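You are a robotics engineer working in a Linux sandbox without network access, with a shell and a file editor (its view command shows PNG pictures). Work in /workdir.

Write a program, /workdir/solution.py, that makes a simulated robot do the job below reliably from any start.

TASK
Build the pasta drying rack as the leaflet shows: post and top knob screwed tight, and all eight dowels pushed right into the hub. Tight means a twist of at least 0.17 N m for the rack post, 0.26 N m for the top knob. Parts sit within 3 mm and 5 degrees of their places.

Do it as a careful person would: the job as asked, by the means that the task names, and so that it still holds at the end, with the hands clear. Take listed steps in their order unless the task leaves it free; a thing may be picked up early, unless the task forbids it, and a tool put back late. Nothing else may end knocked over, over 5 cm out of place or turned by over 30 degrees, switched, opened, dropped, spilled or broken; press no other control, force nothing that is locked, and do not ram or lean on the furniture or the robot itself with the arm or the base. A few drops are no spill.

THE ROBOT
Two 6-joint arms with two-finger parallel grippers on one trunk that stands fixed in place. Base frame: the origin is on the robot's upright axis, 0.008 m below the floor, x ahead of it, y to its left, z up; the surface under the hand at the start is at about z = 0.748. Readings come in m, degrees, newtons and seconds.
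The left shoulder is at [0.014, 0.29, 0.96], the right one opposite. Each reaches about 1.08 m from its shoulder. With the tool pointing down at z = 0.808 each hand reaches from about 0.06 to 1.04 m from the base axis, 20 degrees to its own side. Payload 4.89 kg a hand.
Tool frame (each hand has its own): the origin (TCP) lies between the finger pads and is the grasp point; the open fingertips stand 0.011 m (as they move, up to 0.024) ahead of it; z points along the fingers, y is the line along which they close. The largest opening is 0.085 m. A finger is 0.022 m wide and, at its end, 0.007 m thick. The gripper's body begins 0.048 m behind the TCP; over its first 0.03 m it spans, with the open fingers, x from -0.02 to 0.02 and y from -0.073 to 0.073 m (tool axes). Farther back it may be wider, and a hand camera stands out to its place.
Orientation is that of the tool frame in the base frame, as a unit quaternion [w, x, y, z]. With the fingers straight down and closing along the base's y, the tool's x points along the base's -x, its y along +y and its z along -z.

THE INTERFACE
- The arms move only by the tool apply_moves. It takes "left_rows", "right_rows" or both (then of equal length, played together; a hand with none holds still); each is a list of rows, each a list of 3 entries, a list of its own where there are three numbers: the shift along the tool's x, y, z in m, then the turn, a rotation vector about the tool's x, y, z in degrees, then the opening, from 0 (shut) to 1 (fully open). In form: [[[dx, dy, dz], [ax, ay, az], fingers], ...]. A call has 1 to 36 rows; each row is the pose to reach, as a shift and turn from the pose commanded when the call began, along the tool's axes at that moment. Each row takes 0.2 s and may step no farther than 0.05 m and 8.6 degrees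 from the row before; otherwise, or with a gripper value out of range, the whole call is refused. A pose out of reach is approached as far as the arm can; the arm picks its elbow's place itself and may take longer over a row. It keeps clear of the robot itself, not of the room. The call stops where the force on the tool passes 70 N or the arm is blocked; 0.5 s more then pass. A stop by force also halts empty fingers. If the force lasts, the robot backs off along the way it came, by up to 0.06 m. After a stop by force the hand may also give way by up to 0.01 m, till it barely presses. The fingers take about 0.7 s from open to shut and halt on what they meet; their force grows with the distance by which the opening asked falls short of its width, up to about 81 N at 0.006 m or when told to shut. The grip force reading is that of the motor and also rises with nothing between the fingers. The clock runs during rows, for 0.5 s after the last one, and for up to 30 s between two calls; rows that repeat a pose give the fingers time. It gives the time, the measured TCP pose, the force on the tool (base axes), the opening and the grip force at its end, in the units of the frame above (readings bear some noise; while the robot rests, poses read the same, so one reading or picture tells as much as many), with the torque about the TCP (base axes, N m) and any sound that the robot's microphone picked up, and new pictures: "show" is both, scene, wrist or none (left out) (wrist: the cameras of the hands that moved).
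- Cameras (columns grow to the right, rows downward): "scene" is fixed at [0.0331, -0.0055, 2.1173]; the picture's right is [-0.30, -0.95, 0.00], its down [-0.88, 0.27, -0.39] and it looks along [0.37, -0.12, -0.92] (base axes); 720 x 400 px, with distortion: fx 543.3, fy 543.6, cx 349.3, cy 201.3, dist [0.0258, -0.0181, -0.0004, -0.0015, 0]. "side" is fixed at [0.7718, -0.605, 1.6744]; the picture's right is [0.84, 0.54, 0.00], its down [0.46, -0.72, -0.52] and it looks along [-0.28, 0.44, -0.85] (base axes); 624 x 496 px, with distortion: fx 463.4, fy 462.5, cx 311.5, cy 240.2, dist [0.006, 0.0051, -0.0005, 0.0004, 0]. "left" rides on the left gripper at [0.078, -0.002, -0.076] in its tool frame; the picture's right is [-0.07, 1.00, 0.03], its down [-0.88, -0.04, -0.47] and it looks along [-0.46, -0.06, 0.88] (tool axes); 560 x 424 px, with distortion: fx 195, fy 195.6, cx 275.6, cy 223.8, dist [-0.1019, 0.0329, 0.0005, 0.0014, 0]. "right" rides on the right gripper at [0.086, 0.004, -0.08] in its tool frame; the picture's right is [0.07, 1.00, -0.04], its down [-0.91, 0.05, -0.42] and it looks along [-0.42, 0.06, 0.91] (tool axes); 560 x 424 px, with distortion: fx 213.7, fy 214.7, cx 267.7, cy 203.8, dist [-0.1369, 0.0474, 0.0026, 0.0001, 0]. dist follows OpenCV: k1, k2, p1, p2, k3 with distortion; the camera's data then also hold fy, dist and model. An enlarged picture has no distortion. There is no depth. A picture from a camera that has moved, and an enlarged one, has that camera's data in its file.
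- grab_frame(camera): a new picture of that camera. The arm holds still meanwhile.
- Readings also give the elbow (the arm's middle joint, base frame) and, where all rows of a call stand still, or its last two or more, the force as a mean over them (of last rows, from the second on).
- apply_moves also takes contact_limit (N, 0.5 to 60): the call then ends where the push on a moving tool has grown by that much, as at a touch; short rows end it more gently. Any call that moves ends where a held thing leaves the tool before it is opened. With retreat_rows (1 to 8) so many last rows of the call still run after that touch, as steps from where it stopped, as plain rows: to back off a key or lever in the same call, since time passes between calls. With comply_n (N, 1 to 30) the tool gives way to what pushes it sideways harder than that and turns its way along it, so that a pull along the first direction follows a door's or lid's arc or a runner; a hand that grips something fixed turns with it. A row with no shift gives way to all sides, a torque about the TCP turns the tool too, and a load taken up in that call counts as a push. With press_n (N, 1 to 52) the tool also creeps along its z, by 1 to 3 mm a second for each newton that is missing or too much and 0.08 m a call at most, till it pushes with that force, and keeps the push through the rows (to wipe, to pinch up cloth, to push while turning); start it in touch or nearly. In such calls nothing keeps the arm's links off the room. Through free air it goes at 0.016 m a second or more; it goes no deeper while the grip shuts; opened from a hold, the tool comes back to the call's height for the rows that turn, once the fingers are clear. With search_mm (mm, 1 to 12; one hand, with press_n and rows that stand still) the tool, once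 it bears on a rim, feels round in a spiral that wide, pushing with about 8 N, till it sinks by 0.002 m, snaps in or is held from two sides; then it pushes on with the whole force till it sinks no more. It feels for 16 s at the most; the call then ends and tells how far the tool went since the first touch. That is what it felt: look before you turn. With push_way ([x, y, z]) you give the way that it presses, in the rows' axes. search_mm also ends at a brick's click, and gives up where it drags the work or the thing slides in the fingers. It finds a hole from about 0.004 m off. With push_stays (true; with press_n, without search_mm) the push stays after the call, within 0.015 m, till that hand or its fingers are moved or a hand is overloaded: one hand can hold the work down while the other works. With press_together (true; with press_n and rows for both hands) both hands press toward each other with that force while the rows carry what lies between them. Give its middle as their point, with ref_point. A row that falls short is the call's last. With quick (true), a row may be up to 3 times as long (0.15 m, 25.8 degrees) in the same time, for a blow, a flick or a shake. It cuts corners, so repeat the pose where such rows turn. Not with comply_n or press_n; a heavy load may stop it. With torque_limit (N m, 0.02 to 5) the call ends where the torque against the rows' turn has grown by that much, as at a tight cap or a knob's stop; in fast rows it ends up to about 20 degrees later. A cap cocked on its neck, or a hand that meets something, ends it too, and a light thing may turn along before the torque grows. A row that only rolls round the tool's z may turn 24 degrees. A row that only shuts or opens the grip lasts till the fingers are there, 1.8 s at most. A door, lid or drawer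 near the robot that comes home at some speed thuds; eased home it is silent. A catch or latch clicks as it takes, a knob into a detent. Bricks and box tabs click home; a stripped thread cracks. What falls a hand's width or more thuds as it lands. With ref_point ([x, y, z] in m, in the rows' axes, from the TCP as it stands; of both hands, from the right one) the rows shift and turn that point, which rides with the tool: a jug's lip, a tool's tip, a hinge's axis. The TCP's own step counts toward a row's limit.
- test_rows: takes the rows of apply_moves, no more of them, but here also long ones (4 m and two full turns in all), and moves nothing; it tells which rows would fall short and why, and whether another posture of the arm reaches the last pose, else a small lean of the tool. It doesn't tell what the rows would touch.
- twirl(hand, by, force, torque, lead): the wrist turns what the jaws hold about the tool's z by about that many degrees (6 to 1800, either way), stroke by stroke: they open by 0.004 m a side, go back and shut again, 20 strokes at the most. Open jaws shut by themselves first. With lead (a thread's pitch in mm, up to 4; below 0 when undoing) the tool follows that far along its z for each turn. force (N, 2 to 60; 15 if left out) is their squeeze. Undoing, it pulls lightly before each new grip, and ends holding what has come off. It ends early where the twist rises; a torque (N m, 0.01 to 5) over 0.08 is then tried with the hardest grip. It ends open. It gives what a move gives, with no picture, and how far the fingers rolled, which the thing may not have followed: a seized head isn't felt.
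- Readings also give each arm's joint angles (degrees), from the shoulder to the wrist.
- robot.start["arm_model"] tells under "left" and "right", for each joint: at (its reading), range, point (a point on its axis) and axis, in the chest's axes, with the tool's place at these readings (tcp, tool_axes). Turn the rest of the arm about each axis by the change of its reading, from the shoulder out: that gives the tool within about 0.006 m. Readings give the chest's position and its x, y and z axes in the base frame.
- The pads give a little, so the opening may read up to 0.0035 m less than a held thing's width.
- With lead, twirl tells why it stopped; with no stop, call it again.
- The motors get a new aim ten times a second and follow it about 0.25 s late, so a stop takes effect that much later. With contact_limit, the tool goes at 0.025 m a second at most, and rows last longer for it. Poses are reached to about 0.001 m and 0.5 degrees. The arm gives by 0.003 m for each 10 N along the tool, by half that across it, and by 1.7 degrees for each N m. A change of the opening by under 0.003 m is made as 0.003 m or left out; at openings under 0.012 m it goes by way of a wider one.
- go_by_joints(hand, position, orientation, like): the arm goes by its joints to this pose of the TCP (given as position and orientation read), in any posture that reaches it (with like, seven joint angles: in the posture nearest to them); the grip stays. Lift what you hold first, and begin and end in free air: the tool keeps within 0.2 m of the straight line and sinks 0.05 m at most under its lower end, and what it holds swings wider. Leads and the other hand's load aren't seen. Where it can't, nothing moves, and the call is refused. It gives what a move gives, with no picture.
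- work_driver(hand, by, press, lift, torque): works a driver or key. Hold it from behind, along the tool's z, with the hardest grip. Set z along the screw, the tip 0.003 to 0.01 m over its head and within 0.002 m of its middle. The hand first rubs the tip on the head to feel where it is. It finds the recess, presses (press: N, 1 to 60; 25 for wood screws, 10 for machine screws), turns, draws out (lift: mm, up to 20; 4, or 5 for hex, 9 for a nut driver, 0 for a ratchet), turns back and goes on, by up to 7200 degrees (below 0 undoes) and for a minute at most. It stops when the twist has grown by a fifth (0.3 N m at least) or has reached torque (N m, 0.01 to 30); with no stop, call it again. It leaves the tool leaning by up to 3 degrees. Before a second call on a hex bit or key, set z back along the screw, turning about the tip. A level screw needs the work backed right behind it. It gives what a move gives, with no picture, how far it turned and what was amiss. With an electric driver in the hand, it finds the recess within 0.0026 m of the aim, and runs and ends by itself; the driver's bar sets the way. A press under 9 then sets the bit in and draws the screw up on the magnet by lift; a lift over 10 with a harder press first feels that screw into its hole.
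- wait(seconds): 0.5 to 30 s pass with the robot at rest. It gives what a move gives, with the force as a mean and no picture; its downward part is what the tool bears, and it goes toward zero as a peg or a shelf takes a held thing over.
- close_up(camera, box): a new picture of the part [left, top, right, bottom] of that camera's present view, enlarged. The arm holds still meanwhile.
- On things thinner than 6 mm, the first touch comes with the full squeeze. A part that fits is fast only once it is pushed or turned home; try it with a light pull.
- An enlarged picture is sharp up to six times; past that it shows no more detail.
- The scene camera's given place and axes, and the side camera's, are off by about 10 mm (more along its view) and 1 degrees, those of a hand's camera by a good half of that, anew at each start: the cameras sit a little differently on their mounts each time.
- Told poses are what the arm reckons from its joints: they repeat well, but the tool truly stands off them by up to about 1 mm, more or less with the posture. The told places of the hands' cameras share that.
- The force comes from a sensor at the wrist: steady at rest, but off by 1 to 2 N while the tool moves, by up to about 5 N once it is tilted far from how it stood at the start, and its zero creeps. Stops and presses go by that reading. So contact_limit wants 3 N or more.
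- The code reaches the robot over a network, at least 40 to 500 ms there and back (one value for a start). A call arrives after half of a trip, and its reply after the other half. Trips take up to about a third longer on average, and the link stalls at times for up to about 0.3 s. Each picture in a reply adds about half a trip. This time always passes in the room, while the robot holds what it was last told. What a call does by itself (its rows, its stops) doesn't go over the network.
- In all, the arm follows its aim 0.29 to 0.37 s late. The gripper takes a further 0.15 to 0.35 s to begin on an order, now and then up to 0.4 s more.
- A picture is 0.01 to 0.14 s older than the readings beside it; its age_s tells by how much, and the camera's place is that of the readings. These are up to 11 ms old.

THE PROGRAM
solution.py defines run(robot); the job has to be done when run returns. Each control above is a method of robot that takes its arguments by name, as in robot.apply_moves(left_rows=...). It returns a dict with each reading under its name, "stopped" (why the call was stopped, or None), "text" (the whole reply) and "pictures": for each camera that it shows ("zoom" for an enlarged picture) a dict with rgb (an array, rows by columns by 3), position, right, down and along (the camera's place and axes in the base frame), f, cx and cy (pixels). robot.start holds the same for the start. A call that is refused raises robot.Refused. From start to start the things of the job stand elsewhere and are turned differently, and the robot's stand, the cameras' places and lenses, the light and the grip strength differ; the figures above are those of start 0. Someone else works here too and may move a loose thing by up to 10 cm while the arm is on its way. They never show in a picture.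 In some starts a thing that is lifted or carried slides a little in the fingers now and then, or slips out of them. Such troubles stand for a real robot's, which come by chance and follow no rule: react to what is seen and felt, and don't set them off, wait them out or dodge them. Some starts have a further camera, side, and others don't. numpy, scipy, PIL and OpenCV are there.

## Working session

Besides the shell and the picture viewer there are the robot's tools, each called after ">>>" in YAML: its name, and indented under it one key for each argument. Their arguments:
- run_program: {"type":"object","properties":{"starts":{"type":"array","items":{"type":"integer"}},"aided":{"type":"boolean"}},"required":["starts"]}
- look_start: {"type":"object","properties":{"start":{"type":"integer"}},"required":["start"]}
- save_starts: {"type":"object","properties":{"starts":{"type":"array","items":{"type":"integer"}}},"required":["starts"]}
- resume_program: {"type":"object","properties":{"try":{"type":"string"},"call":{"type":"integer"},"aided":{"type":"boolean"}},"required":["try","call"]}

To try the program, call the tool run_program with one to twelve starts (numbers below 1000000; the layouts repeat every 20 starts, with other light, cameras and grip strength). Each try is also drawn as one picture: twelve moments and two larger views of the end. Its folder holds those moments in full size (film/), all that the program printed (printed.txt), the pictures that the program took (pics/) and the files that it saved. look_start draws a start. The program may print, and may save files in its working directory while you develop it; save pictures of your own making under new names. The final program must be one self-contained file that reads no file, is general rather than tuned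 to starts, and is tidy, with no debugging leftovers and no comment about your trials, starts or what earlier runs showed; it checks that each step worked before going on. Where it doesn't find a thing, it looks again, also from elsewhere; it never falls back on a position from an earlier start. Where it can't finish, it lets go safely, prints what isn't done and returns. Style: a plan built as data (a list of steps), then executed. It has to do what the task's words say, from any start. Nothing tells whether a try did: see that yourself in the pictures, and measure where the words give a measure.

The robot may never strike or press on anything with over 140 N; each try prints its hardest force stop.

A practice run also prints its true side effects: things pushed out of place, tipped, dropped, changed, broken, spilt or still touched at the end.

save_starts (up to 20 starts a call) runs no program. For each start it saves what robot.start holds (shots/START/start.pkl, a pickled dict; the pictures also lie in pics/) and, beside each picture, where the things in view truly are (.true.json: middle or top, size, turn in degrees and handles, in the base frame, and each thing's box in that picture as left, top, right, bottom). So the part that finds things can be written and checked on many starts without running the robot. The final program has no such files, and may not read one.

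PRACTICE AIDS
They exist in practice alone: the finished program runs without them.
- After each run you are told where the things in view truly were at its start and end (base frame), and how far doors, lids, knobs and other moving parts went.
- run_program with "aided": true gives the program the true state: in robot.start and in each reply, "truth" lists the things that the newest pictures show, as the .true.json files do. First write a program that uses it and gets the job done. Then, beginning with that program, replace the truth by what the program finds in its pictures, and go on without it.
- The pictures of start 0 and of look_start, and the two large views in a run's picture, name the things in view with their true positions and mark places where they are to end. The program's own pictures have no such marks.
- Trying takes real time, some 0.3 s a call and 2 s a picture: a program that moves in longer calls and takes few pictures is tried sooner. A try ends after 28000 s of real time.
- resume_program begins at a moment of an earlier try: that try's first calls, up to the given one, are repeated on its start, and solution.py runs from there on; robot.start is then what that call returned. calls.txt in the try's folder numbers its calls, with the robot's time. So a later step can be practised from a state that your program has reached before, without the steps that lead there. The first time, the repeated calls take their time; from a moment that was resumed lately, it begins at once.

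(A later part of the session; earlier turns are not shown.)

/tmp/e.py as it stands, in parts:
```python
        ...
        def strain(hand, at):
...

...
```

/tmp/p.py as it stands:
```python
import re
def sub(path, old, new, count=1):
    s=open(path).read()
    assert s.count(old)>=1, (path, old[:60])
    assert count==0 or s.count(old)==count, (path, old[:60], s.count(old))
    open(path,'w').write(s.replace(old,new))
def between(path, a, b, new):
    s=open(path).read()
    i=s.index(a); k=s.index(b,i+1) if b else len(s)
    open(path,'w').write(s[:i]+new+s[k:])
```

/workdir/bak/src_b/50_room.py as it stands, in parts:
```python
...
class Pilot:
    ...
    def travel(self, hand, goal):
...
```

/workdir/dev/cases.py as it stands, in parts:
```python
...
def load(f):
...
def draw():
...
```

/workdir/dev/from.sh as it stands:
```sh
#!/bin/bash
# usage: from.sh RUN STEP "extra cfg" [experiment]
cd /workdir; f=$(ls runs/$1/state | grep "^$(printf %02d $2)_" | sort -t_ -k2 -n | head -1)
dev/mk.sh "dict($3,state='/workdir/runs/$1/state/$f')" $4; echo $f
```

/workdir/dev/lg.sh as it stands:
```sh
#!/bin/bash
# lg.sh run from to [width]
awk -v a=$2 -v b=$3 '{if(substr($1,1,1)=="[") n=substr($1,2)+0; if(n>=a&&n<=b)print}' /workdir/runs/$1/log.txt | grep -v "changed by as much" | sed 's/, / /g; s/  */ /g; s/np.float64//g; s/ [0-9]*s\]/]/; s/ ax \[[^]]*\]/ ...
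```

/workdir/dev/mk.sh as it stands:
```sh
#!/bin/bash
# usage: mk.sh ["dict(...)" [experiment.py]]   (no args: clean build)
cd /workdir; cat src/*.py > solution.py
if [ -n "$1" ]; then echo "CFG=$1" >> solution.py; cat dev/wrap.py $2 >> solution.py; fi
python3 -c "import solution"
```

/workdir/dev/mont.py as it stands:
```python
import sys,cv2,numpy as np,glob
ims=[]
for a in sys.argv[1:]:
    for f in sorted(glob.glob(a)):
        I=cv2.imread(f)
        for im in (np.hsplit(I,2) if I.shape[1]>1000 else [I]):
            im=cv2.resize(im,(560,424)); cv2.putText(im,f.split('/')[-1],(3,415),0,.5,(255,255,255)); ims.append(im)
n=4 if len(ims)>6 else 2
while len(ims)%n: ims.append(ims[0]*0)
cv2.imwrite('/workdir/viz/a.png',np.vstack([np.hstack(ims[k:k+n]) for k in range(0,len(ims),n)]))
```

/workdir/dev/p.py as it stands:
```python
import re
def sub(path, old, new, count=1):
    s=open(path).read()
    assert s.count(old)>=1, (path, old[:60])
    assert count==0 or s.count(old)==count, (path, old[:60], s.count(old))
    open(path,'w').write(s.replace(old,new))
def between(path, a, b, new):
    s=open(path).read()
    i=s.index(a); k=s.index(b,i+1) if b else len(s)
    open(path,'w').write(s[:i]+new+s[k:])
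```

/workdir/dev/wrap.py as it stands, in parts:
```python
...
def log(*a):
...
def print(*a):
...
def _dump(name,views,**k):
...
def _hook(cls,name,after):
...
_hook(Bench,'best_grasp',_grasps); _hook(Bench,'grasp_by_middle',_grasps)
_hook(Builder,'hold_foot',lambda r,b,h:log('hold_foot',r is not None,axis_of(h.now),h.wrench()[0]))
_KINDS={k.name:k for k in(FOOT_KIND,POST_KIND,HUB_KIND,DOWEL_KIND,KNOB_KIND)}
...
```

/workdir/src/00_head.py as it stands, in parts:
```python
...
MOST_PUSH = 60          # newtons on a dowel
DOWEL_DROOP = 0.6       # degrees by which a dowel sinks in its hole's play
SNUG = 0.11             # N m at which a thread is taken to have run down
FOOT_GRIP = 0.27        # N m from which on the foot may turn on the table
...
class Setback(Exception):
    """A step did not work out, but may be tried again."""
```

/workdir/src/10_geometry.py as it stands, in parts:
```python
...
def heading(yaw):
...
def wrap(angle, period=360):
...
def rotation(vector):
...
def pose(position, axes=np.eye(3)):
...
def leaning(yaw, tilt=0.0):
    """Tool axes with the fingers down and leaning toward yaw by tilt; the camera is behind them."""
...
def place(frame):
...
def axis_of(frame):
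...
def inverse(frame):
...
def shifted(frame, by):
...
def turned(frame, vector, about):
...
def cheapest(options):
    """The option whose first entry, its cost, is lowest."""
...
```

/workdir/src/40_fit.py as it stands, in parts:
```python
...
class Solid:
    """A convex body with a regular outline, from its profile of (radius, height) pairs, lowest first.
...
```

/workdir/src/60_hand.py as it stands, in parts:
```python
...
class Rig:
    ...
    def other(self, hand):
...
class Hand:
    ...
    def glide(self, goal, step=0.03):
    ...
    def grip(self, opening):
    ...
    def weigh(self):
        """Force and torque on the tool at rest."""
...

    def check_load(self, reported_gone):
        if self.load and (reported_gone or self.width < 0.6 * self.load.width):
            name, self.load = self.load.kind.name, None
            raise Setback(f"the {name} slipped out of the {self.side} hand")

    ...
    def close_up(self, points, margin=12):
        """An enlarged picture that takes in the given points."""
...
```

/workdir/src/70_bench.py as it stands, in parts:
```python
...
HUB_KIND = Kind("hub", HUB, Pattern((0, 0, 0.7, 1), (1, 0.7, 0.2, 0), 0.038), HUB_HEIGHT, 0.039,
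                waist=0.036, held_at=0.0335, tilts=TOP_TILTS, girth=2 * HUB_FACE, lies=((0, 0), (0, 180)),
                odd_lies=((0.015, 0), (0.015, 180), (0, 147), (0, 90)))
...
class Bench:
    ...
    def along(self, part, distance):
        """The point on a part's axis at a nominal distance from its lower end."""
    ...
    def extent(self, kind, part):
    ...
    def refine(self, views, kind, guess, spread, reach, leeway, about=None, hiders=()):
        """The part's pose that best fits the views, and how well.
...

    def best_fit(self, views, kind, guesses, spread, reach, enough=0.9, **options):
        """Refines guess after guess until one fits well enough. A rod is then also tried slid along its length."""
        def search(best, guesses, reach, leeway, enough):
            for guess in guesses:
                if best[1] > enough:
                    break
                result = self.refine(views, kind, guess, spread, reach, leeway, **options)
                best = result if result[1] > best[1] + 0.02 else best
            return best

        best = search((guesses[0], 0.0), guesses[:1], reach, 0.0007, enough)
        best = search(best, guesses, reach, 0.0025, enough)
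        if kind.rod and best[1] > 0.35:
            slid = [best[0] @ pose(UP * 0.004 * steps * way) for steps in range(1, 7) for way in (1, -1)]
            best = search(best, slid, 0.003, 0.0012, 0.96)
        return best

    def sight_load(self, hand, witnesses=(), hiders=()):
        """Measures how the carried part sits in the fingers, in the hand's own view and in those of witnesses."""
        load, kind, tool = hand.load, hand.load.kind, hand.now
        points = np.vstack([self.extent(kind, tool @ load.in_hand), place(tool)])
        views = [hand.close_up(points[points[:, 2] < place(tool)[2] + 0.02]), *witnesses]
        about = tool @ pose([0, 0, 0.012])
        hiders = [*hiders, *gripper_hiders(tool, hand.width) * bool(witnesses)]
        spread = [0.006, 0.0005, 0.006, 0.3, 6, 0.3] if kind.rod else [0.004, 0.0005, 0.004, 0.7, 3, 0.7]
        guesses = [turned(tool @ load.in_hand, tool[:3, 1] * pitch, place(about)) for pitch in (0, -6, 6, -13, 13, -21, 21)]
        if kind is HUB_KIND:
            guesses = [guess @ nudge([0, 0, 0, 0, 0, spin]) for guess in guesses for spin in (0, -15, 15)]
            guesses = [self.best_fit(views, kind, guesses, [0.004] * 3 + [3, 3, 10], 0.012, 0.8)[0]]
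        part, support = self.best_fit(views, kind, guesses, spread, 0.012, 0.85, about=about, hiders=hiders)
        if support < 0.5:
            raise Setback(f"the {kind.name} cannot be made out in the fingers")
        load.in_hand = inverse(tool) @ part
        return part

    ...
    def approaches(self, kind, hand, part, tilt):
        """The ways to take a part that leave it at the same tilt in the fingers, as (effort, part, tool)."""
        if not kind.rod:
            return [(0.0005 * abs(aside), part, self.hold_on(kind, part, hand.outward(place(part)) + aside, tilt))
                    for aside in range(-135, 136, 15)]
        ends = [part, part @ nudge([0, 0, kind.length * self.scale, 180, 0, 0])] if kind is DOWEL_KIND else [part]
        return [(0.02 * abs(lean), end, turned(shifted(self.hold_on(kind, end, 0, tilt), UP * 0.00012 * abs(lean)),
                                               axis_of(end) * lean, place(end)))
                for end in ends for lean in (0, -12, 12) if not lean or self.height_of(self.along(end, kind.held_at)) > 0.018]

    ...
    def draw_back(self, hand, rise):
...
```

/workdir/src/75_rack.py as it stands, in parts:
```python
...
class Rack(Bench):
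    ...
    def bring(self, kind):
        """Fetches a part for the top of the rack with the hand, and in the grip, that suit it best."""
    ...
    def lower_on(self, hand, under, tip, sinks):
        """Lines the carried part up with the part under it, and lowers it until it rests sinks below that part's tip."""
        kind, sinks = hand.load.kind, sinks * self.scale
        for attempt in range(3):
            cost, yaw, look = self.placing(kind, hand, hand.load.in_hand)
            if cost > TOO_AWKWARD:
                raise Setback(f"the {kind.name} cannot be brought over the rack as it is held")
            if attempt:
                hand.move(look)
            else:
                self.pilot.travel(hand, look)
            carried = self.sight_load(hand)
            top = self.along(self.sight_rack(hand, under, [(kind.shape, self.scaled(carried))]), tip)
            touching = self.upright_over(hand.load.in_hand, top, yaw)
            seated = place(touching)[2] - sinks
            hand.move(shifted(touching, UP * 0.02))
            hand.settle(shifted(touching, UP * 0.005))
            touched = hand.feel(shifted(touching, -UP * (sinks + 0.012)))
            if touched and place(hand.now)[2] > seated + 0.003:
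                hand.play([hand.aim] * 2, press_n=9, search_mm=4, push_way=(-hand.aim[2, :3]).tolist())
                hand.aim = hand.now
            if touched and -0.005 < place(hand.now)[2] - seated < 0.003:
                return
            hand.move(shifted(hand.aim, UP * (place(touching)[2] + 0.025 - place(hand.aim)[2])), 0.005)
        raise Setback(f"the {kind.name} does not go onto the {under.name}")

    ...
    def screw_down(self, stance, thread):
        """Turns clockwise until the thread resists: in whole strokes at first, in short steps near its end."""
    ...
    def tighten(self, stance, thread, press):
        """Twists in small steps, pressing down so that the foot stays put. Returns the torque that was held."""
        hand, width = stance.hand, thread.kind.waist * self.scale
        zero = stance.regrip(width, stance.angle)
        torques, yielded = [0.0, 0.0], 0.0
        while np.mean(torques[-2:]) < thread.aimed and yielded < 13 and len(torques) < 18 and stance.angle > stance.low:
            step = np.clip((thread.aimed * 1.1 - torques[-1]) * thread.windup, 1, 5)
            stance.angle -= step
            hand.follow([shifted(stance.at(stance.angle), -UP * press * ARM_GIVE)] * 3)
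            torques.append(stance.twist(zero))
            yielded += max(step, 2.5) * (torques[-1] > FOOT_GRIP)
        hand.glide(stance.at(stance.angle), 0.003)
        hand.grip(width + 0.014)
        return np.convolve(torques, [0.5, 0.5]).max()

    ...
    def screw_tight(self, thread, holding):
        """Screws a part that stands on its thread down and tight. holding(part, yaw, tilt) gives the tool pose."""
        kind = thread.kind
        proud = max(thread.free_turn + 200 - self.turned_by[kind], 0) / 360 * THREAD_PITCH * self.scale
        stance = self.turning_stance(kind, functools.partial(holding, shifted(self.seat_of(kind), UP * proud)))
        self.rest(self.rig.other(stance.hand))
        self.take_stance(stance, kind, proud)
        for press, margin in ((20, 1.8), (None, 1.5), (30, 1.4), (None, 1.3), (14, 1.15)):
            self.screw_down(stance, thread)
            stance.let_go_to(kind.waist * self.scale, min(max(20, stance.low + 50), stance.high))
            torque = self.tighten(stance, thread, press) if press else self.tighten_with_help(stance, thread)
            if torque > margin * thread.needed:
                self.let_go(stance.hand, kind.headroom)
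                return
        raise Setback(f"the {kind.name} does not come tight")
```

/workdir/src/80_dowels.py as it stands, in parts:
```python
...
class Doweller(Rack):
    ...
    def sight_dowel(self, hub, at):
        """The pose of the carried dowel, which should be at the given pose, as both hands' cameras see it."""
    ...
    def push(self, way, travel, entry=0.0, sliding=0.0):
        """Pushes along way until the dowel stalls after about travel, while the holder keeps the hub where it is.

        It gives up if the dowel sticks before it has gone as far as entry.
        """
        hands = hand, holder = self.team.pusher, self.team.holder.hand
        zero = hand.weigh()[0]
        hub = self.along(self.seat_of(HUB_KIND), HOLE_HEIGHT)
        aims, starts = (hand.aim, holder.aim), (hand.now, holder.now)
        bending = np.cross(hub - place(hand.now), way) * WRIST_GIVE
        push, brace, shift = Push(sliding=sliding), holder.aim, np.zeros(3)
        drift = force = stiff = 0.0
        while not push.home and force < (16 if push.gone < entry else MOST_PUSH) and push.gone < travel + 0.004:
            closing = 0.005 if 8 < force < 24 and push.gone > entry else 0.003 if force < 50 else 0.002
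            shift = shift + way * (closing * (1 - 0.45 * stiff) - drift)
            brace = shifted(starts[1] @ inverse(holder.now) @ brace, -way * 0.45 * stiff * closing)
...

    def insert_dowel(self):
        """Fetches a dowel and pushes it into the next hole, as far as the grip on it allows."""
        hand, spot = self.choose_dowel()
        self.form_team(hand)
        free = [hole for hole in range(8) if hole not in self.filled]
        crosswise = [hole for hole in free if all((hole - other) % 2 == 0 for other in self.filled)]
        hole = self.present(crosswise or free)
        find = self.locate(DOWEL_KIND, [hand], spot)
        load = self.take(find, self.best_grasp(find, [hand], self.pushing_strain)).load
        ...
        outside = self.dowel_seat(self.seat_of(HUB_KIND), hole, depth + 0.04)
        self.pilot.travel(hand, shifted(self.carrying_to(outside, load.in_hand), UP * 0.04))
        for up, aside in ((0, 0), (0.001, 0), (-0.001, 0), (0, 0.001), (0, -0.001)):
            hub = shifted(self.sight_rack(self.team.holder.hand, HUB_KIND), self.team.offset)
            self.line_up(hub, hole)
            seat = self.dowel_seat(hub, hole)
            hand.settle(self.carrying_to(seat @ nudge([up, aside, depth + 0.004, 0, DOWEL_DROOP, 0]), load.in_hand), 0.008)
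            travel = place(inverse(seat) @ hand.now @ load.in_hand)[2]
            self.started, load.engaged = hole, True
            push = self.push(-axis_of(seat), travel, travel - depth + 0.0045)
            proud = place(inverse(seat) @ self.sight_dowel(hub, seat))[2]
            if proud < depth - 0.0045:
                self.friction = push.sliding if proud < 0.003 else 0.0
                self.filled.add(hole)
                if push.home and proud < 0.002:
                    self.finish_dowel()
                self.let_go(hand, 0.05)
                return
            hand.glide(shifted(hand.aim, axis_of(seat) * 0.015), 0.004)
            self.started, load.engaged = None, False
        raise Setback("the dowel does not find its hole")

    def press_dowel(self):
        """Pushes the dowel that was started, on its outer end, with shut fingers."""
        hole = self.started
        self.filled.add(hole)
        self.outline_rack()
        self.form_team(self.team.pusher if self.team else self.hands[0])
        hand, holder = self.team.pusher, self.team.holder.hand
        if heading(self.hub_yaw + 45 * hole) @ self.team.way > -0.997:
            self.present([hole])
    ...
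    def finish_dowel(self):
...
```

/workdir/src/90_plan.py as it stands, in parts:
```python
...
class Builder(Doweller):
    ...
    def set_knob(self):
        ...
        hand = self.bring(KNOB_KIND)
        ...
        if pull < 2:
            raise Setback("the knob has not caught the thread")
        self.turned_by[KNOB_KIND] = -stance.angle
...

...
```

>>> resume_program:
  try: "028_start112"
  call: 465
  aided: false

```text
start 112: the program ran to its end; ended at 1168 s after 143 calls; force stops 0; side effects: rack hub is still touched; picture: runs/035_start112/film.png
truly, at the start (base frame, m): marble foot middle [0.623, -0.215, 0.753], turned -111.0 degrees; rack hub middle [0.701, -0.023, 0.756], turned -84.0 degrees; drying dowel middle [0.477, 0.151, 0.76], turned -69.0 degrees; drying dowel middle [0.495, 0.114, 0.76], turned -69.0 degrees; drying dowel middle [0.513, 0.076, 0.76], turned -69.0 degrees; drying dowel middle [0.522, 0.035, 0.76], turned -69.0 degrees; drying dowel middle [0.435, -0.448, 0.76], turned -133.0 degrees; drying dowel middle [0.409, -0.48, 0.76], turned -133.0 degrees; drying dowel middle [0.376, -0.507, 0.76], turned -133.0 degrees; drying dowel middle [0.349, -0.539, 0.76], turned -133.0 degrees; rack post middle [0.437, -0.153, 0.769], turned 17.0 degrees; top knob middle [0.559, -0.349, 0.754], turned -59.0 degrees; dowel cradle middle [0.393, -0.493, 0.748], turned -133.0 degrees; spray bottle middle [0.713, 0.14, 0.872], turned 66.0 degrees; dowel cradle middle [0.502, 0.094, 0.748], turned -69.0 degrees; post cradle middle [0.431, -0.13, 0.752], turned 17.0 degrees
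truly, at the end (base frame, m): marble foot middle [0.62, -0.209, 0.754], turned -112.0 degrees; rack hub middle [0.623, -0.213, 0.992], turned -106.0 degrees; drying dowel middle [0.598, -0.302, 0.981], turned -16.0 degrees; drying dowel middle [0.712, -0.239, 0.981], turned 74.0 degrees; drying dowel middle [0.534, -0.187, 0.984], turned -106.0 degrees; drying dowel middle [0.649, -0.124, 0.984], turned 164.0 degrees; drying dowel middle [0.704, -0.168, 0.983], turned -61.0 degrees; drying dowel middle [0.578, -0.132, 0.985], turned 29.0 degrees; drying dowel middle [0.532, -0.264, 0.971], turned 105.0 degrees; drying dowel middle [0.35, -0.539, 0.76], turned -133.0 degrees; rack post middle [0.622, -0.211, 0.89], turned -146.0 degrees; top knob middle [0.599, -0.5, 0.754], turned -117.0 degrees; post cradle middle [0.431, -0.13, 0.752], turned 17.0 degrees; dowel cradle middle [0.393, -0.493, 0.748], turned -133.0 degrees; spray bottle middle [0.713, 0.14, 0.872], turned 66.0 degrees; leaflet middle [0.926, 0.011, 0.867], turned -102.0 degrees
20: -9 17 | 40: -8 16 | 60: -4 0 | 80: -4 0 | 100: -8 14 | 120: -7 13 | 140: -4 0 | 160: -4 1 | 180: -6 8 | 200: -5 3 | 220: -5 0 | 240: -4 0 | 260: -6 9 | 280: -5 4 | 300: -5 0 | 320: -5 4 | lost
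```

```bash
cd /workdir; grep -H -E "load (knob|hub)" runs/02[38]*/log.txt | sed -E 's/.*start([0-9]+).*load (\w+).* sup/\1 \2/; s/true yaw \S+//; s/ +/ /g' | sort -k2,2 -s; cat > dev/e_knob.py <<'E'
def experiment(b,robot):
    hand=b.bring(KNOB_KIND); other=b.rig.other(hand); c=np.array([0.42,-0.1,1.15])
    for yaw in (0,90):
        b.pilot.travel(hand,pose(c,leaning(yaw)))
        part=hand.now@hand.load.in_hand; m=b.along(part,0.017)
        for dist,el in ((0.16,0),):
            best=[]
            for az in range(-120,-59,10):
              for roll in range(0,360,30):
                eye=pose(m-heading(az)*dist,leaning(az,90)@rotation(UP*roll)); tool=eye@inverse(other.camera.seat@other.camera.correction)
                best.append((b.pilot.strain(other,[tool],hand.angles)+abs(az+90)*.01,tool))
            log(cheapest(best)[0]); b.pilot.travel(other,cheapest(best)[1])
            v=other.close_up(b.extent(KNOB_KIND,part)); w=hand.close_up(b.extent(KNOB_KIND,part))
            _dump('side',[v,w],kind='knob',guesses=[part],args=(),opts=dict(hiders=[]),scale=b.scale,base=b.base,now=[hand.now])
            cv2.imwrite(f'k{yaw}.png',np.hstack([v.rgb,w.rgb])[...,::-1])
E
dev/from.sh 028_start112 14 "fails=0" dev/e_knob.py
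```

```text
102 hub 0.77 err [-0. 0.3 0.4] tilt 0 in_hand [17.726 -0.342 49.065] [-0.472 0.008 -0.882]
103 hub 0.92 err [-0. 0.4 -0.2] tilt 0 in_hand [-0.568 0.154 52.991] [ 0.002 0.001 -1. ]
104 hub 0.79 err [-0.5 -0.6 0.4] tilt 0 in_hand [18.017 -0.278 49.633] [-0.466 0.002 -0.885]
105 hub 0.82 err [ 0.4 -0.1 1.2] tilt 0 in_hand [17.841 0.338 49.062] [-0.469 0. -0.883]
107 hub 0.87 err [0.6 0.1 0.4] tilt 0 in_hand [16.349 -0.427 48.58 ] [-0.471 0.003 -0.882]
113 hub 0.81 err [ 0.2 -0.8 -0.2] tilt 3 in_hand [18.931 -0.251 49.394] [-0.428 -0.002 -0.904]
116 hub 0.86 err [-0.6 -0.6 0.8] tilt 0 in_hand [18.386 0.036 48.355] [-0.475 -0.003 -0.88 ]
103 hub 0.82 err [0.7 0.3 0.2] tilt 0 in_hand [17.558 0.16 48.834] [-0.466 -0.002 -0.885]
106 hub 0.84 err [ 0.2 0.4 -0.9] tilt 1 in_hand [19.502 0.304 49.754] [-0.488 0.004 -0.873]
108 hub 0.87 err [ 0.7 -0.3 0.2] tilt 0 in_hand [17.358 -0.379 48.372] [-0.474 -0.001 -0.881]
109 hub 0.87 err [ 0.2 0.2 -0.8] tilt 0 in_hand [17.799 0.686 48.497] [-0.471 0.002 -0.882]
110 hub 0.82 err [ 0.1 -0.1 0.3] tilt 0 in_hand [16.8 0.074 48.114] [-0.473 0.001 -0.881]
112 hub 0.97 err [-0.7 -0. -0.2] tilt 0 in_hand [22.319 -0.174 45.4 ] [-0.591 0.003 -0.807]
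114 hub 0.85 err [ 0.4 -0.5 -0.5] tilt 0 in_hand [17.809 0.151 48.523] [-0.468 -0.007 -0.884]
102 knob 0.72 err [-0.4 -0.5 -0.3] tilt 0 in_hand [ 0.428 -0.367 31.868] [ 0.067 0.009 -0.998]
103 knob 0.68 err [-0.3 -1.9 -0.1] tilt 0 in_hand [-0.221 -0.053 32.331] [ 0.067 0.007 -0.998]
104 knob 0.76 err [ 0.4 0.3 -0.3] tilt 0 in_hand [ 4.023 0.091 34.826] [-0.156 -0.001 -0.988]
105 knob 0.77 err [-0.3 -1. 1.1] tilt 0 in_hand [ 0.477 -0.22 32.607] [ 0.078 0.006 -0.997]
107 knob 0.84 err [-1.5 0.3 -0.2] tilt 0 in_hand [ 3.634 -0.478 32.309] [-0.166 0.011 -0.986]
113 knob 0.92 err [ 0.5 -0.2 0.3] tilt 0 in_hand [11.361 0.461 35.577] [-0.456 -0.009 -0.89 ]
116 knob 0.79 err [ 0.7 -0.8 0.9] tilt 0 in_hand [ 3.511 -0.001 35.488] [-0.157 -0.001 -0.988]
103 knob 0.77 err [-0.4 -2.1 0.5] tilt 2 in_hand [ 0.531 0.417 31.066] [ 0.076 0.006 -0.997]
106 knob 0.76 err [-0.5 -0.8 -0.6] tilt 0 in_hand [-0.221 0.165 30.815] [ 0.073 -0.006 -0.997]
108 knob 0.75 err [-0.3 0.8 -0.5] tilt 0 in_hand [-0.031 0.418 32.436] [-0.007 -0.002 -1. ]
109 knob 0.75 err [-0.8 -0.2 2.1] tilt 1 in_hand [-0.252 0.232 30.062] [ 0.074 0.002 -0.997]
110 knob 0.77 err [ 0.4 0.8 -0.4] tilt 0 in_hand [ 3.835 0.139 32.816] [-0.176 -0.002 -0.984]
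112 knob 0.75 err [-0. -0.8 0.9] tilt 0 in_hand [ 0.344 -0.317 31.148] [ 0.078 -0.002 -0.997]
112 knob 0.77 err [-4.9 -6.7 7.5] tilt 1 in_hand [ 2.514 -0.537 23.378] [ 0.36 -0.009 -0.933]
112 knob 0.74 err [-2.6 -4.2 9.5] tilt 21 in_hand [ 1.162 -0.218 23.15 ] [ 0.43 -0.02 -0.903]
112 knob 0.75 err [-1.6 -1.7 9.1] tilt 24 in_hand [-5.646 0.027 19.267] [ 0.695 -0.017 -0.718]
112 knob 0.76 err [-1. -1. 0.9] tilt 1 in_hand [-0.047 -0.447 31.061] [ 0.08 0.001 -0.997]
114 knob 0.74 err [-0.2 -0.6 -1. ] tilt 0 in_hand [-1.283 0.394 31.487] [ 0.088 -0.001 -0.996]
14_516.pkl
```

>>> resume_program:
  try: "028_start112"
  call: 516
  aided: true

```text
start 112: the program ran to its end; ended at 1005 s after 17 calls; force stops 0; side effects: rack knob is still touched; picture: runs/036_start112/film.png
truly, at the start (base frame, m): marble foot middle [0.623, -0.215, 0.753], turned -111.0 degrees; rack hub middle [0.701, -0.023, 0.756], turned -84.0 degrees; drying dowel middle [0.477, 0.151, 0.76], turned -69.0 degrees; drying dowel middle [0.495, 0.114, 0.76], turned -69.0 degrees; drying dowel middle [0.513, 0.076, 0.76], turned -69.0 degrees; drying dowel middle [0.522, 0.035, 0.76], turned -69.0 degrees; drying dowel middle [0.435, -0.448, 0.76], turned -133.0 degrees; drying dowel middle [0.409, -0.48, 0.76], turned -133.0 degrees; drying dowel middle [0.376, -0.507, 0.76], turned -133.0 degrees; drying dowel middle [0.349, -0.539, 0.76], turned -133.0 degrees; rack post middle [0.437, -0.153, 0.769], turned 17.0 degrees; top knob middle [0.559, -0.349, 0.754], turned -59.0 degrees; dowel cradle middle [0.393, -0.493, 0.748], turned -133.0 degrees; spray bottle middle [0.713, 0.14, 0.872], turned 66.0 degrees; dowel cradle middle [0.502, 0.094, 0.748],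 turned -69.0 degrees; post cradle middle [0.431, -0.13, 0.752], turned 17.0 degrees
truly, at the end (base frame, m): marble foot middle [0.624, -0.214, 0.753], turned -112.0 degrees; rack hub middle [0.624, -0.215, 0.99], turned 164.0 degrees; drying dowel middle [0.535, -0.19, 0.982], turned -105.0 degrees; drying dowel middle [0.599, -0.304, 0.982], turned -16.0 degrees; drying dowel middle [0.649, -0.126, 0.981], turned 164.0 degrees; drying dowel middle [0.713, -0.24, 0.982], turned 74.0 degrees; drying dowel middle [0.67, -0.296, 0.982], turned -150.0 degrees; drying dowel middle [0.705, -0.169, 0.983], turned -61.0 degrees; drying dowel middle [0.581, -0.132, 0.98], turned 25.0 degrees; drying dowel middle [0.544, -0.261, 0.983], turned 120.0 degrees; rack post middle [0.624, -0.214, 0.888], turned -147.0 degrees; top knob middle [0.42, -0.1, 1.135], turned -19.0 degrees; post cradle middle [0.431, -0.13, 0.752], turned 17.0 degrees; dowel cradle middle [0.503, 0.093, 0.748], turned -69.0 degrees
```

```bash
cd /workdir; tail -5 runs/036_start112/log.txt | cut -c1-200; python3 dev/mont.py runs/036_start112/k*.png
```

```text
[520 968s] grasp cost 0.23 right z [ 0. -0. -1.]
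[526 981s] fetched right w 0.0344 in_hand [-0.475  0.    31.653] [ 0.004  0.    -1.   ]
[527 989s] 0.0
[531 1004s] 0.0
[533 1004s] END real 170
```

View /workdir/viz/a.png

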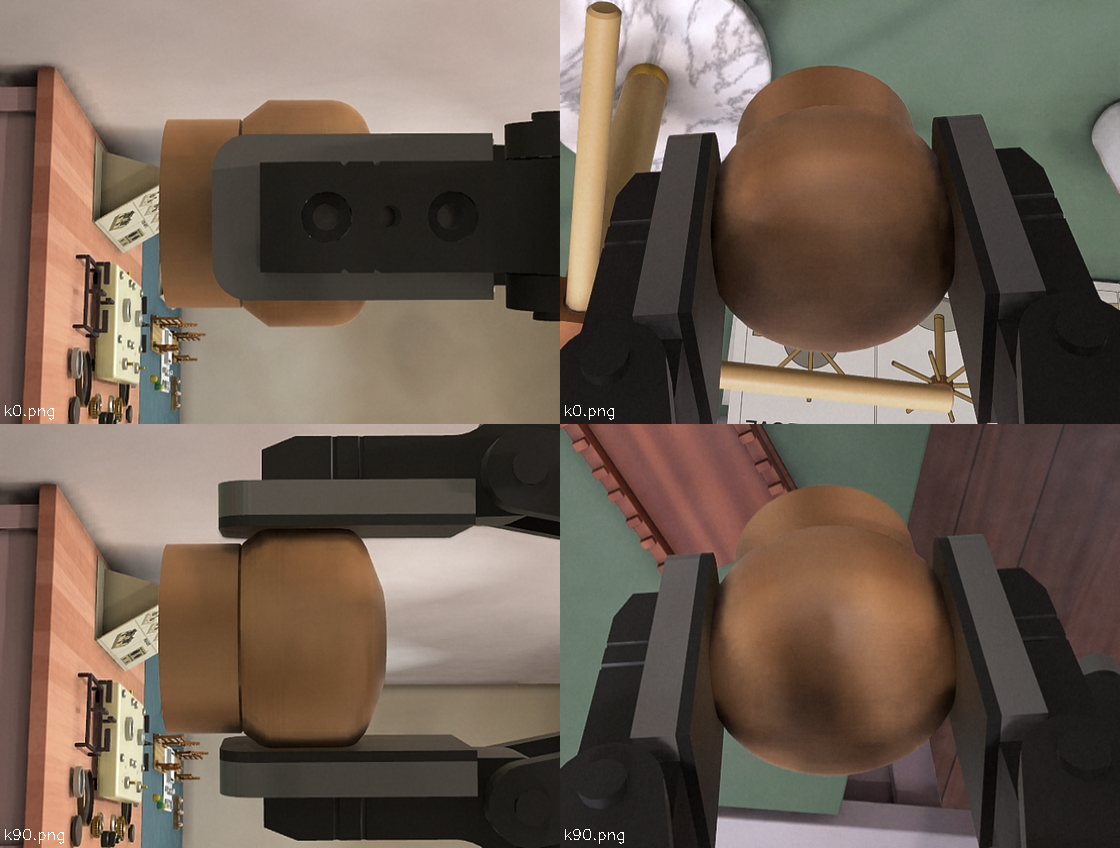

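```bash
cd /workdir; cat > dev/t2.py <<'E'
import cv2,numpy as np
for n in (0,90):
    im=cv2.imread(f'runs/036_start112/k{n}.png')[:,:560].astype(float); m=cv2.GaussianBlur((im[...,2]-im[...,0])/(im.sum(2)+30),(0,0),.7)>0.11
    if n==0:
        for x in list(range(166,372,6)):
            ys=np.nonzero(m[90:340,x])[0]
            if len(ys): print(x,'z %.1f'%((x-163.5)/6.28),'r %.1f %.1f'%((213-90-ys.min()+.5)/6.28,(ys.max()+90-213+.5)/6.28),end='; ')
    else:
        print()
        for y in range(112,320,6):
            xs=np.nonzero(m[y,250:400])[0]
            if len(xs): print('r %.1f z %.1f'%((y-214)/6.28,(xs.max()+250.5-163.5)/6.28),end='; ')
E
python3 dev/t2.py
```

```text
166 z 0.4 r 14.9 17.6; 172 z 1.4 r 15.2 18.9; 178 z 2.3 r 15.2 20.0; 184 z 3.3 r 15.2 19.5; 190 z 4.2 r 15.2 19.5; 196 z 5.2 r 15.2 19.5; 202 z 6.1 r 15.2 19.0; 208 z 7.1 r 15.2 14.6; 214 z 8.0 r 15.2 14.6; 220 z 9.0 r 15.2 14.6; 226 z 10.0 r 15.2 14.6; 232 z 10.9 r 15.2 14.6; 238 z 11.9 r 15.2 14.6; 244 z 12.8 r 15.4 14.7; 250 z 13.8 r 16.0 15.4; 256 z 14.7 r 16.8 16.2; 262 z 15.7 r 17.4 16.8; 268 z 16.6 r 18.1 17.6; 274 z 17.6 r 18.2 17.6; 280 z 18.6 r 18.2 17.6; 286 z 19.5 r 18.2 17.6; 292 z 20.5 r 18.2 17.6; 298 z 21.4 r 18.2 17.6; 304 z 22.4 r 18.2 17.6; 310 z 23.3 r 18.2 17.6; 316 z 24.3 r 18.2 17.6; 322 z 25.2 r 18.2 17.6; 328 z 26.2 r 18.2 17.6; 334 z 27.1 r 18.2 17.6; 340 z 28.1 r 18.1 17.4; 346 z 29.1 r 17.6 17.1; 352 z 30.0 r 17.1 16.6; 358 z 31.0 r 16.3 16.0; 364 z 31.9 r 14.9 14.7; 
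r -16.2 z 31.4; r -15.3 z 31.8; r -14.3 z 32.3; r -13.4 z 32.8; r -12.4 z 33.1; r -11.5 z 33.4; r -10.5 z 33.8; r -9.6 z 34.1; r -8.6 z 34.6; r -7.6 z 34.9; r -6.7 z 35.0; r -5.7 z 35.0; r -4.8 z 35.2; r -3.8 z 35.2; r -2.9 z 35.4; r -1.9 z 35.4; r -1.0 z 35.4; r 0.0 z 35.4; r 1.0 z 35.4; r 1.9 z 35.4; r 2.9 z 35.4; r 3.8 z 35.2; r 4.8 z 35.2; r 5.7 z 35.0; r 6.7 z 34.9; r 7.6 z 34.6; r 8.6 z 34.4; r 9.6 z 34.1; r 10.5 z 33.8; r 11.5 z 33.4; r 12.4 z 33.1; r 13.4 z 32.6; r 14.3 z 32.2; r 15.3 z 31.5; r 16.2 z 30.7; 
```

```bash
cd /workdir; cat > dev/t.py <<'E'
from p import *
between('src/42_shapes.py','        Solid([(0.015, 0.012), (0.018, 0.019)','BLOCK = ','''        Solid([(0.0145, 0.012), (0.018, 0.0164), (0.018, 0.027), (0.0174, 0.0292), (0.0156, 0.0312), (0.0127, 0.0329),
               (0.009, 0.0343), (0.004, 0.0352)], sides=48)]
''')
E
python3 dev/t.py; cat > dev/t2.py <<'E'
from cases import *
I=[]
for f in sorted(glob.glob('/workdir/runs/036_start112/cases/*side*')):
    c=load(f); tool=c.now[0]; about=tool@pose([0,0,.012]); spread=[0.004, 0.0005, 0.004, 0.7, 3, 0.7]
    for pitch in (0,-6,6,-13,13,-21,21):
        g=turned(c.guesses[0],tool[:3,1]*pitch,place(about)); s=f'{pitch}'
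        for lee in (.0007,.0025):
            p,sup=c.b.refine(c.views[1:],c.kind,g,spread,.012,lee,about=about); h=inverse(tool)@p; s+=f' | {sup:.2f} {place(h)*1000} {axis_of(h)[0]*57.3:.1f}'
            if pitch==0: I.append(draw())
        print(s)
cv2.imwrite('/workdir/viz/a.png',np.vstack([np.hstack(I[:2]),np.hstack(I[2:])]))
E
python3 dev/t2.py
```

```text
0 | 0.86 [-0.772 -0.265 32.604] 0.5 | 0.86 [-0.772 -0.265 32.603] 0.5
-6 | 0.86 [-0.781 -0.266 32.6  ] 0.5 | 0.74 [ 1.64  -0.352 25.166] 19.4
6 | 0.86 [-0.763 -0.265 32.609] 0.4 | 0.86 [-0.762 -0.265 32.609] 0.4
-13 | 0.70 [-0.074 -0.286 29.415] 11.1 | 0.74 [ 1.618 -0.422 25.17 ] 19.5
13 | 0.86 [-0.752 -0.264 32.615] 0.3 | 0.86 [-0.752 -0.265 32.614] 0.3
-21 | 0.50 [-1.072 -1.724 29.666] 19.1 | 0.73 [ 1.608 -0.462 25.102] 19.7
21 | 0.67 [-0.464 -0.294 33.433] -5.7 | 0.86 [-0.739 -0.264 32.621] 0.3
0 | 0.81 [-0.896 -0.049 32.484] 0.4 | 0.82 [-0.896 -0.049 32.484] 0.4
-6 | 0.81 [-0.911 -0.041 32.482] 0.5 | 0.69 [ 1.539 -0.226 24.943] 19.6
6 | 0.83 [-0.886 -0.049 32.493] 0.4 | 0.83 [-0.886 -0.048 32.493] 0.4
-13 | 0.66 [ 0.672 -0.075 27.039] 16.0 | 0.71 [ 1.489 -0.262 25.084] 19.4
13 | 0.83 [-0.873 -0.046 32.497] 0.3 | 0.83 [-0.875 -0.046 32.501] 0.3
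-21 | 0.41 [-0.828 -1.562 32.067] 15.8 | 0.69 [ 1.394 -0.193 25.306] 19.1
21 | 0.70 [-0.56  -0.035 33.317] -5.9 | 0.83 [-0.862 -0.046 32.512] 0.2
```

View /workdir/viz/a.png

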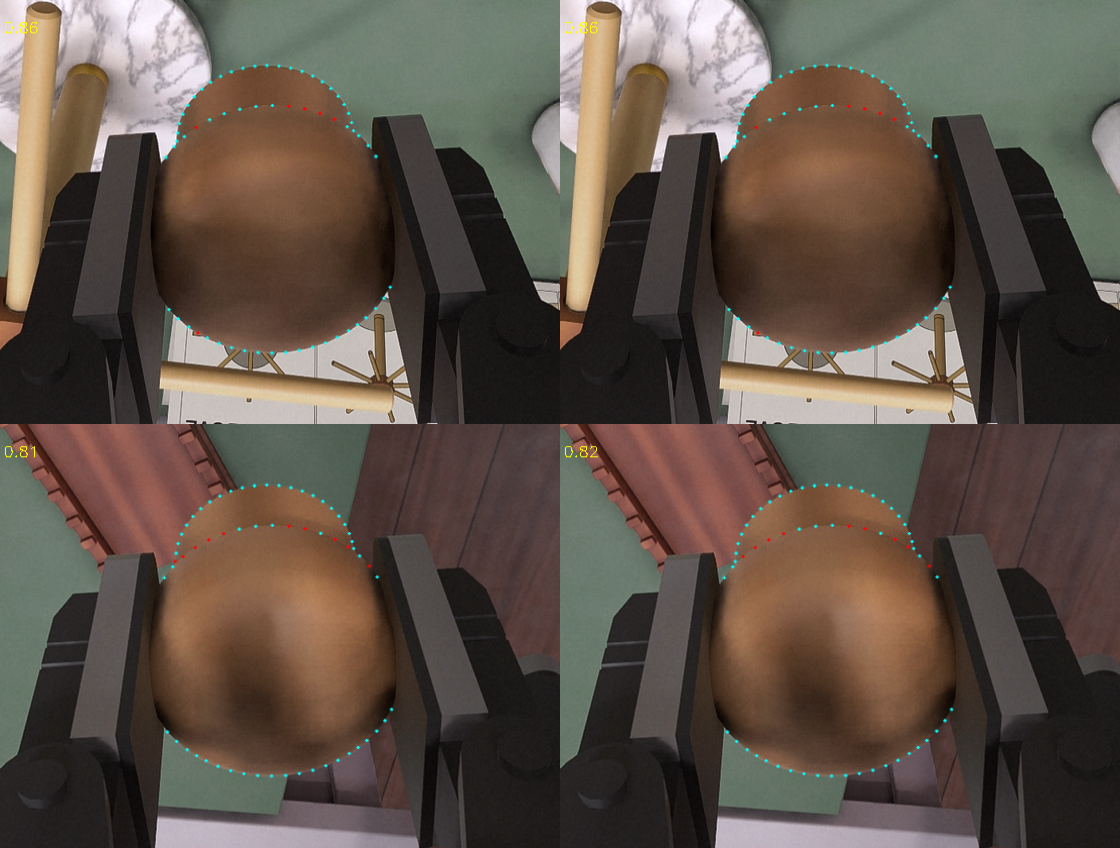

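```bash
cd /workdir; dev/lg.sh 028_start112 715 770 150 | cut -c1-110; grep -il "crack" runs/*/log.txt | head
```

```text
[715] twist 0.01 at -180.0 [0.3 -0.4 3. ]
[720] twist 0.02 at 130.0 [-0.6 0.8 2.7]
[721] twist 0.01 at 110.0 [-1.8 1.6 2.6]
[722] twist 0.02 at 90.0 [0. 1. 2.8]
[723] twist -0.00 at 70.0 [1.6 1.9 2.5]
[724] twist 0.03 at 50.0 [0.5 0.4 2.4]
[725] twist 0.02 at 30.0 [1.9 1.6 2.2]
[726] twist -0.00 at 10.0 [0.8 1. 2.9]
[727] twist 0.01 at -10.0 [2.1 2.4 2.6]
[728] twist 0.02 at -30.0 [0.9 0.5 3.2]
[729] twist 0.02 at -50.0 [0.8 0.8 3.3]
[730] twist 0.02 at -70.0 [0.7 0.7 3.3]
[731] twist 0.15 at -90.0 [0. 0.7 3.8]
[732] twist 0.12 at -90.0 [0.3 0.7 3.4]
[732] screw_down turned 2390
[738] twist 0.27 at 15.0 [-1.9 -1. 17.4]
[739] twist 0.38 at 10.0 [-2.2 -1.2 17.2]
[740] twist 0.49 at 5.0 [-2.4 -1.4 17.7]
[742] tighten 0.4353945450293157
[746] twist 0.82 at 130.0 [-0.2 -0.4 0. ]
[747] twist 0.57 at 130.0 [-0.4 0.1 0.4]
[747] screw_down turned 2410
[753] hold_foot True [0.663 -0.356 -0.659] [-1.9 1.7 17.8]
[757] twist 0.90 at 15.0 [-1.4 0.6 8.3]
[758] twist 0.99 at 14.0 [-0.2 -0.4 9. ]
[760] tighten 0.940286671577572
[765] == STEP 16 take the hands away real 1604
[766] TRUE foot [625 -214 753] y-117 t0 post [625 -214 888] y-152 t0 hub [624 -214 990] y158 t0 knob [625 -214
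[766] DOWELS [(0 0.0 -1.3) (1 -0.5 0.7) (2 -0.3 -0.3) (3 -0.1 -0.3) (4 0.0 -0.3) (5 0.8 -0.3) (6 0.4 -0.3) (7 
[767] PRINT The rack is built.
[767] END real 1607
```

```bash
cd /workdir; cat > dev/t.py <<'E'
from p import *
sub('src/60_hand.py','''    def check_load(''','''    def holds_fast(self, way, distance):
        """Whether the gripped part resists a light pull."""
        start, zero = self.aim, self.weigh()[0]
        self.glide(shifted(start, way * distance), 0.001)
        pull = (zero - self.weigh()[0]) @ way
        self.glide(start, 0.001)
        return pull > 2

    def check_load(''')
between('src/90_plan.py','        zero = hand.weigh()[0]\n        hand.glide(shifted(hand.aim, UP * 0.003)','            raise Setback("the knob has not caught','        if not hand.holds_fast(UP, 0.003):\n')
sub('src/75_rack.py','''            if touched and -0.005 < place(hand.now)[2] - seated < 0.003:
                return
''','''            if touched and (-0.005 < place(hand.now)[2] - seated < 0.003 or kind is not HUB_KIND and hand.holds_fast(UP, 0.003)):
                return
''')
sub('src/75_rack.py','''and yielded < 13 and''','''and yielded < 9 and''')
sub('src/75_rack.py','''(torques[-1] > FOOT_GRIP)''','''(FOOT_GRIP < torques[-1] < max(torques[:-1]) + 0.01 * step)''')
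sub('src/75_rack.py','''        for press, margin in ((20, 1.8), (None, 1.5), (30, 1.4), (None, 1.3), (14, 1.15)):
            self.screw_down(stance, thread)
''','''        torque = 0.0
        for press, margin in ((20, 1.8), (None, 1.5), (30, 1.4), (None, 1.3), (14, 1.15)):
            if torque < SNUG:
                self.screw_down(stance, thread)
''')
sub('src/70_bench.py','def best_fit(self, views, kind, guesses, spread, reach, enough=0.9, **options):','def best_fit(self, views, kind, guesses, spread, reach, enough=0.9, margin=0.02, **options):')
sub('src/70_bench.py','best[1] + 0.02 else','best[1] + margin else')
sub('src/70_bench.py','spread, 0.012, 0.85, about','spread, 0.012, 0.85, 0.06, about')
sub('src/70_bench.py','''        if kind.rod and best[1] > 0.35:
            slid = [best[0] @ pose(UP * 0.004 * steps * way) for steps in range(1, 7) for way in (1, -1)]
            best = search(best, slid, 0.003, 0.0012, 0.96)
        return best
''','''        if kind.rod and best[1] > 0.35:
            slides = [pose(UP * 0.004 * steps * way) for steps in range(1, 7) for way in (1, -1)]
            best = search(best, best[0] @ slides, 0.003, 0.0012, 0.98 - margin)
            best = search(best, guesses[0] @ slides, 0.003, 0.0012, 0.82)
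        return best
''')
sub('src/80_dowels.py','''    def insert_dowel(self):''','''    def twist_fast(self, way):
        """Twists a dowel that went in easily until its hole grips it, and pushes it home. Returns the twist and the push."""
        hand, twist = self.team.pusher, 0
        for turn in (0, 28, -56):
            twist += turn
            hand.glide(turned(hand.aim, way * turn, place(hand.aim @ hand.load.in_hand)), 0.004)
            if hand.holds_fast(-way, 0.002):
                return twist, self.push(way, 0, sliding=10)
        hand.glide(turned(hand.aim, -way * twist, place(hand.aim @ hand.load.in_hand)), 0.004)
        self.withdraw(way, HOLE_DEPTH + 0.015)
        raise Setback("the hole does not grip the dowel")

    def withdraw(self, way, distance):
        hand = self.team.pusher
        hand.glide(shifted(hand.aim, -way * distance), 0.004)
        self.started, hand.load.engaged = None, False

    def insert_dowel(self):''')
between('src/80_dowels.py','            self.started, load.engaged = hole, True','        raise Setback("the dowel does not find its hole")','''            self.started, load.engaged, way = hole, True, -axis_of(seat)
            push = self.push(way, travel, travel - depth + 0.0045)
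            proud = place(inverse(seat) @ self.sight_dowel(hub, seat))[2]
            if proud < depth - 0.0045:
                self.leave_dowel(way, push, proud)
                return
            self.withdraw(way, 0.015)
''')
sub('src/80_dowels.py','''    def press_dowel(self):''','''    def leave_dowel(self, way, push, proud):
        """Lets go of a dowel that is in its hole, proud short of the bottom."""
        hand, twist = self.team.pusher, 0
        if push.sliding < LOOSE and proud < 0.003:
            twist, push = self.twist_fast(way)
        self.friction = push.sliding if proud < 0.003 else 0.0
        self.filled.add(self.started)
        if push.home and proud < 0.002:
            self.finish_dowel()
        tip, hand.load = place(hand.aim @ hand.load.in_hand), None
        hand.grip(hand.width + 0.02)
        if twist:
            hand.glide(turned(hand.aim, -way * twist, tip))
        self.draw_back(hand, 0.05)

    def press_dowel(self):''')
sub('src/00_head.py','''DOWEL_DROOP''','''LOOSE = 7               # newtons of sliding friction below which a dowel is tried with a pull
DOWEL_DROOP''')
sub('dev/wrap.py','''_hook(Builder,'hold_foot',''','''_hook(Hand,'holds_fast',lambda r,h,*a:log('holds_fast',r))
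_hook(Builder,'hold_foot',''')
E
python3 dev/t.py; dev/from.sh 028_start112 11 "fails=0,stop=12,trace=('twist_fast',)"
```

```text
11_430.pkl
```

>>> resume_program:
  try: "028_start112"
  call: 430
  aided: true

```text
start 112: the program ran to its end; ended at 872 s after 41 calls; force stops 0; side effects: rack hub is still touched; picture: runs/037_start112/film.png
truly, at the start (base frame, m): marble foot middle [0.623, -0.215, 0.753], turned -111.0 degrees; rack hub middle [0.701, -0.023, 0.756], turned -84.0 degrees; drying dowel middle [0.477, 0.151, 0.76], turned -69.0 degrees; drying dowel middle [0.495, 0.114, 0.76], turned -69.0 degrees; drying dowel middle [0.513, 0.076, 0.76], turned -69.0 degrees; drying dowel middle [0.522, 0.035, 0.76], turned -69.0 degrees; drying dowel middle [0.435, -0.448, 0.76], turned -133.0 degrees; drying dowel middle [0.409, -0.48, 0.76], turned -133.0 degrees; drying dowel middle [0.376, -0.507, 0.76], turned -133.0 degrees; drying dowel middle [0.349, -0.539, 0.76], turned -133.0 degrees; rack post middle [0.437, -0.153, 0.769], turned 17.0 degrees; top knob middle [0.559, -0.349, 0.754], turned -59.0 degrees; dowel cradle middle [0.393, -0.493, 0.748], turned -133.0 degrees; spray bottle middle [0.713, 0.14, 0.872], turned 66.0 degrees; dowel cradle middle [0.502, 0.094, 0.748], turned -69.0 degrees; post cradle middle [0.431, -0.13, 0.752], turned 17.0 degrees
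truly, at the end (base frame, m): marble foot middle [0.624, -0.214, 0.753], turned -112.0 degrees; rack hub middle [0.624, -0.215, 0.99], turned -105.0 degrees; drying dowel middle [0.599, -0.304, 0.982], turned -15.0 degrees; drying dowel middle [0.713, -0.24, 0.982], turned 74.0 degrees; drying dowel middle [0.535, -0.19, 0.981], turned -106.0 degrees; drying dowel middle [0.649, -0.126, 0.982], turned 164.0 degrees; drying dowel middle [0.704, -0.169, 0.983], turned -60.0 degrees; drying dowel middle [0.578, -0.134, 0.983], turned 30.0 degrees; drying dowel middle [0.544, -0.261, 0.983], turned 120.0 degrees; drying dowel middle [0.35, -0.539, 0.76], turned -133.0 degrees; rack post middle [0.624, -0.215, 0.888], turned -147.0 degrees; top knob middle [0.599, -0.5, 0.754], turned -117.0 degrees; post cradle middle [0.431, -0.13, 0.752], turned 17.0 degrees; dowel cradle middle [0.393, -0.493, 0.748], turned -133.0 degrees; spray bottle middle [0.713, 0.14, 0.872], turned 66.0 degrees; leaflet middle [0.926, 0.011, 0.867], turned -102.0 degrees
```

```bash
cd /workdir; dev/lg.sh 037_start112 430 770 170
```

```text
[430] == STEP 11 push dowel 7 into the hub real 704
[430] team way 30 offset [0.734 0.114 -0.447]
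[437] rack left hub at [624 -215 991] sup 0.83 err [-0.3 0.2 0. ] tilt 0 yaw -15.1
[440] locate dowel at [376 -507 760] sup 1.00 err [0.4 -0.6 -0.4] tilt 90 1
[440] grasp cost 0.49 right z [-0.43 0.15 -0.89]
[447] fetched right w 0.0116 in_hand [-86.392 0. 59.188] [0.906 -0. -0.423]
[449] rack left hub at [623 -215 991] sup 0.80 err [-0.6 0.2 1. ] tilt 0 yaw -15.0
[452] load dowel at [510 -281 983] sup 0.98 err [0.3 -0.2 -0. ] tilt 90 in_hand [-86.903 0.12 59.324] [0.907 -0.008 -0.421]
[466] pushed 23.7 of 23.4 sliding 18 home True
[468] load dowel at [544 -261 983] sup 0.96 err [0.3 0. 0.2] tilt 89 in_hand [-87.316 0.162 58.461] [0.913 -0.006 -0.408]
[470] == STEP 12 push dowel 8 into the hub real 809
[471] TRUE foot [624 -214 753] y-112 t0 post [624 -215 888] y-147 t0 hub [624 -215 990] y-105 t0 knob [599 -500 754] y-117 t0
[471] DOWELS [(0 -0.4 -0.3) (2 -0.4 -0.3) (3 -0.5 0.7) (4 -0.4 -0.3) (5 0.3 0.7) (6 -0.4 -1.3) (7 0.3 0.7)]
[471] END real 811
```

```bash
cd /workdir; dev/from.sh 028_start112 11 "fails=1,trace=('twist_fast',)"; sed -i 's/for lean in (0, -12, 12)/for lean in (-30, 30)/' solution.py
```

```text
11_430.pkl
```

>>> resume_program:
  try: "028_start112"
  call: 430
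  aided: true

```text
start 112: the program ran to its end; ended at 1230 s after 231 calls; force stops 0; side effects: none; picture: runs/038_start112/film.png
truly, at the start (base frame, m): marble foot middle [0.623, -0.215, 0.753], turned -111.0 degrees; rack hub middle [0.701, -0.023, 0.756], turned -84.0 degrees; drying dowel middle [0.477, 0.151, 0.76], turned -69.0 degrees; drying dowel middle [0.495, 0.114, 0.76], turned -69.0 degrees; drying dowel middle [0.513, 0.076, 0.76], turned -69.0 degrees; drying dowel middle [0.522, 0.035, 0.76], turned -69.0 degrees; drying dowel middle [0.435, -0.448, 0.76], turned -133.0 degrees; drying dowel middle [0.409, -0.48, 0.76], turned -133.0 degrees; drying dowel middle [0.376, -0.507, 0.76], turned -133.0 degrees; drying dowel middle [0.349, -0.539, 0.76], turned -133.0 degrees; rack post middle [0.437, -0.153, 0.769], turned 17.0 degrees; top knob middle [0.559, -0.349, 0.754], turned -59.0 degrees; dowel cradle middle [0.393, -0.493, 0.748], turned -133.0 degrees; spray bottle middle [0.713, 0.14, 0.872], turned 66.0 degrees; dowel cradle middle [0.502, 0.094, 0.748], turned -69.0 degrees; post cradle middle [0.431, -0.13, 0.752], turned 17.0 degrees
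truly, at the end (base frame, m): marble foot middle [0.624, -0.216, 0.753], turned -112.0 degrees; rack hub middle [0.624, -0.216, 0.99], turned 165.0 degrees; drying dowel middle [0.534, -0.192, 0.981], turned -105.0 degrees; drying dowel middle [0.6, -0.305, 0.981], turned -15.0 degrees; drying dowel middle [0.648, -0.126, 0.981], turned 165.0 degrees; drying dowel middle [0.714, -0.24, 0.981], turned 75.0 degrees; drying dowel middle [0.671, -0.296, 0.982], turned -150.0 degrees; drying dowel middle [0.704, -0.169, 0.982], turned -60.0 degrees; drying dowel middle [0.577, -0.136, 0.982], turned 30.0 degrees; drying dowel middle [0.544, -0.263, 0.982], turned 121.0 degrees; rack post middle [0.624, -0.216, 0.888], turned -146.0 degrees; top knob middle [0.624, -0.216, 1.026], turned -130.0 degrees
The rack is built.
```

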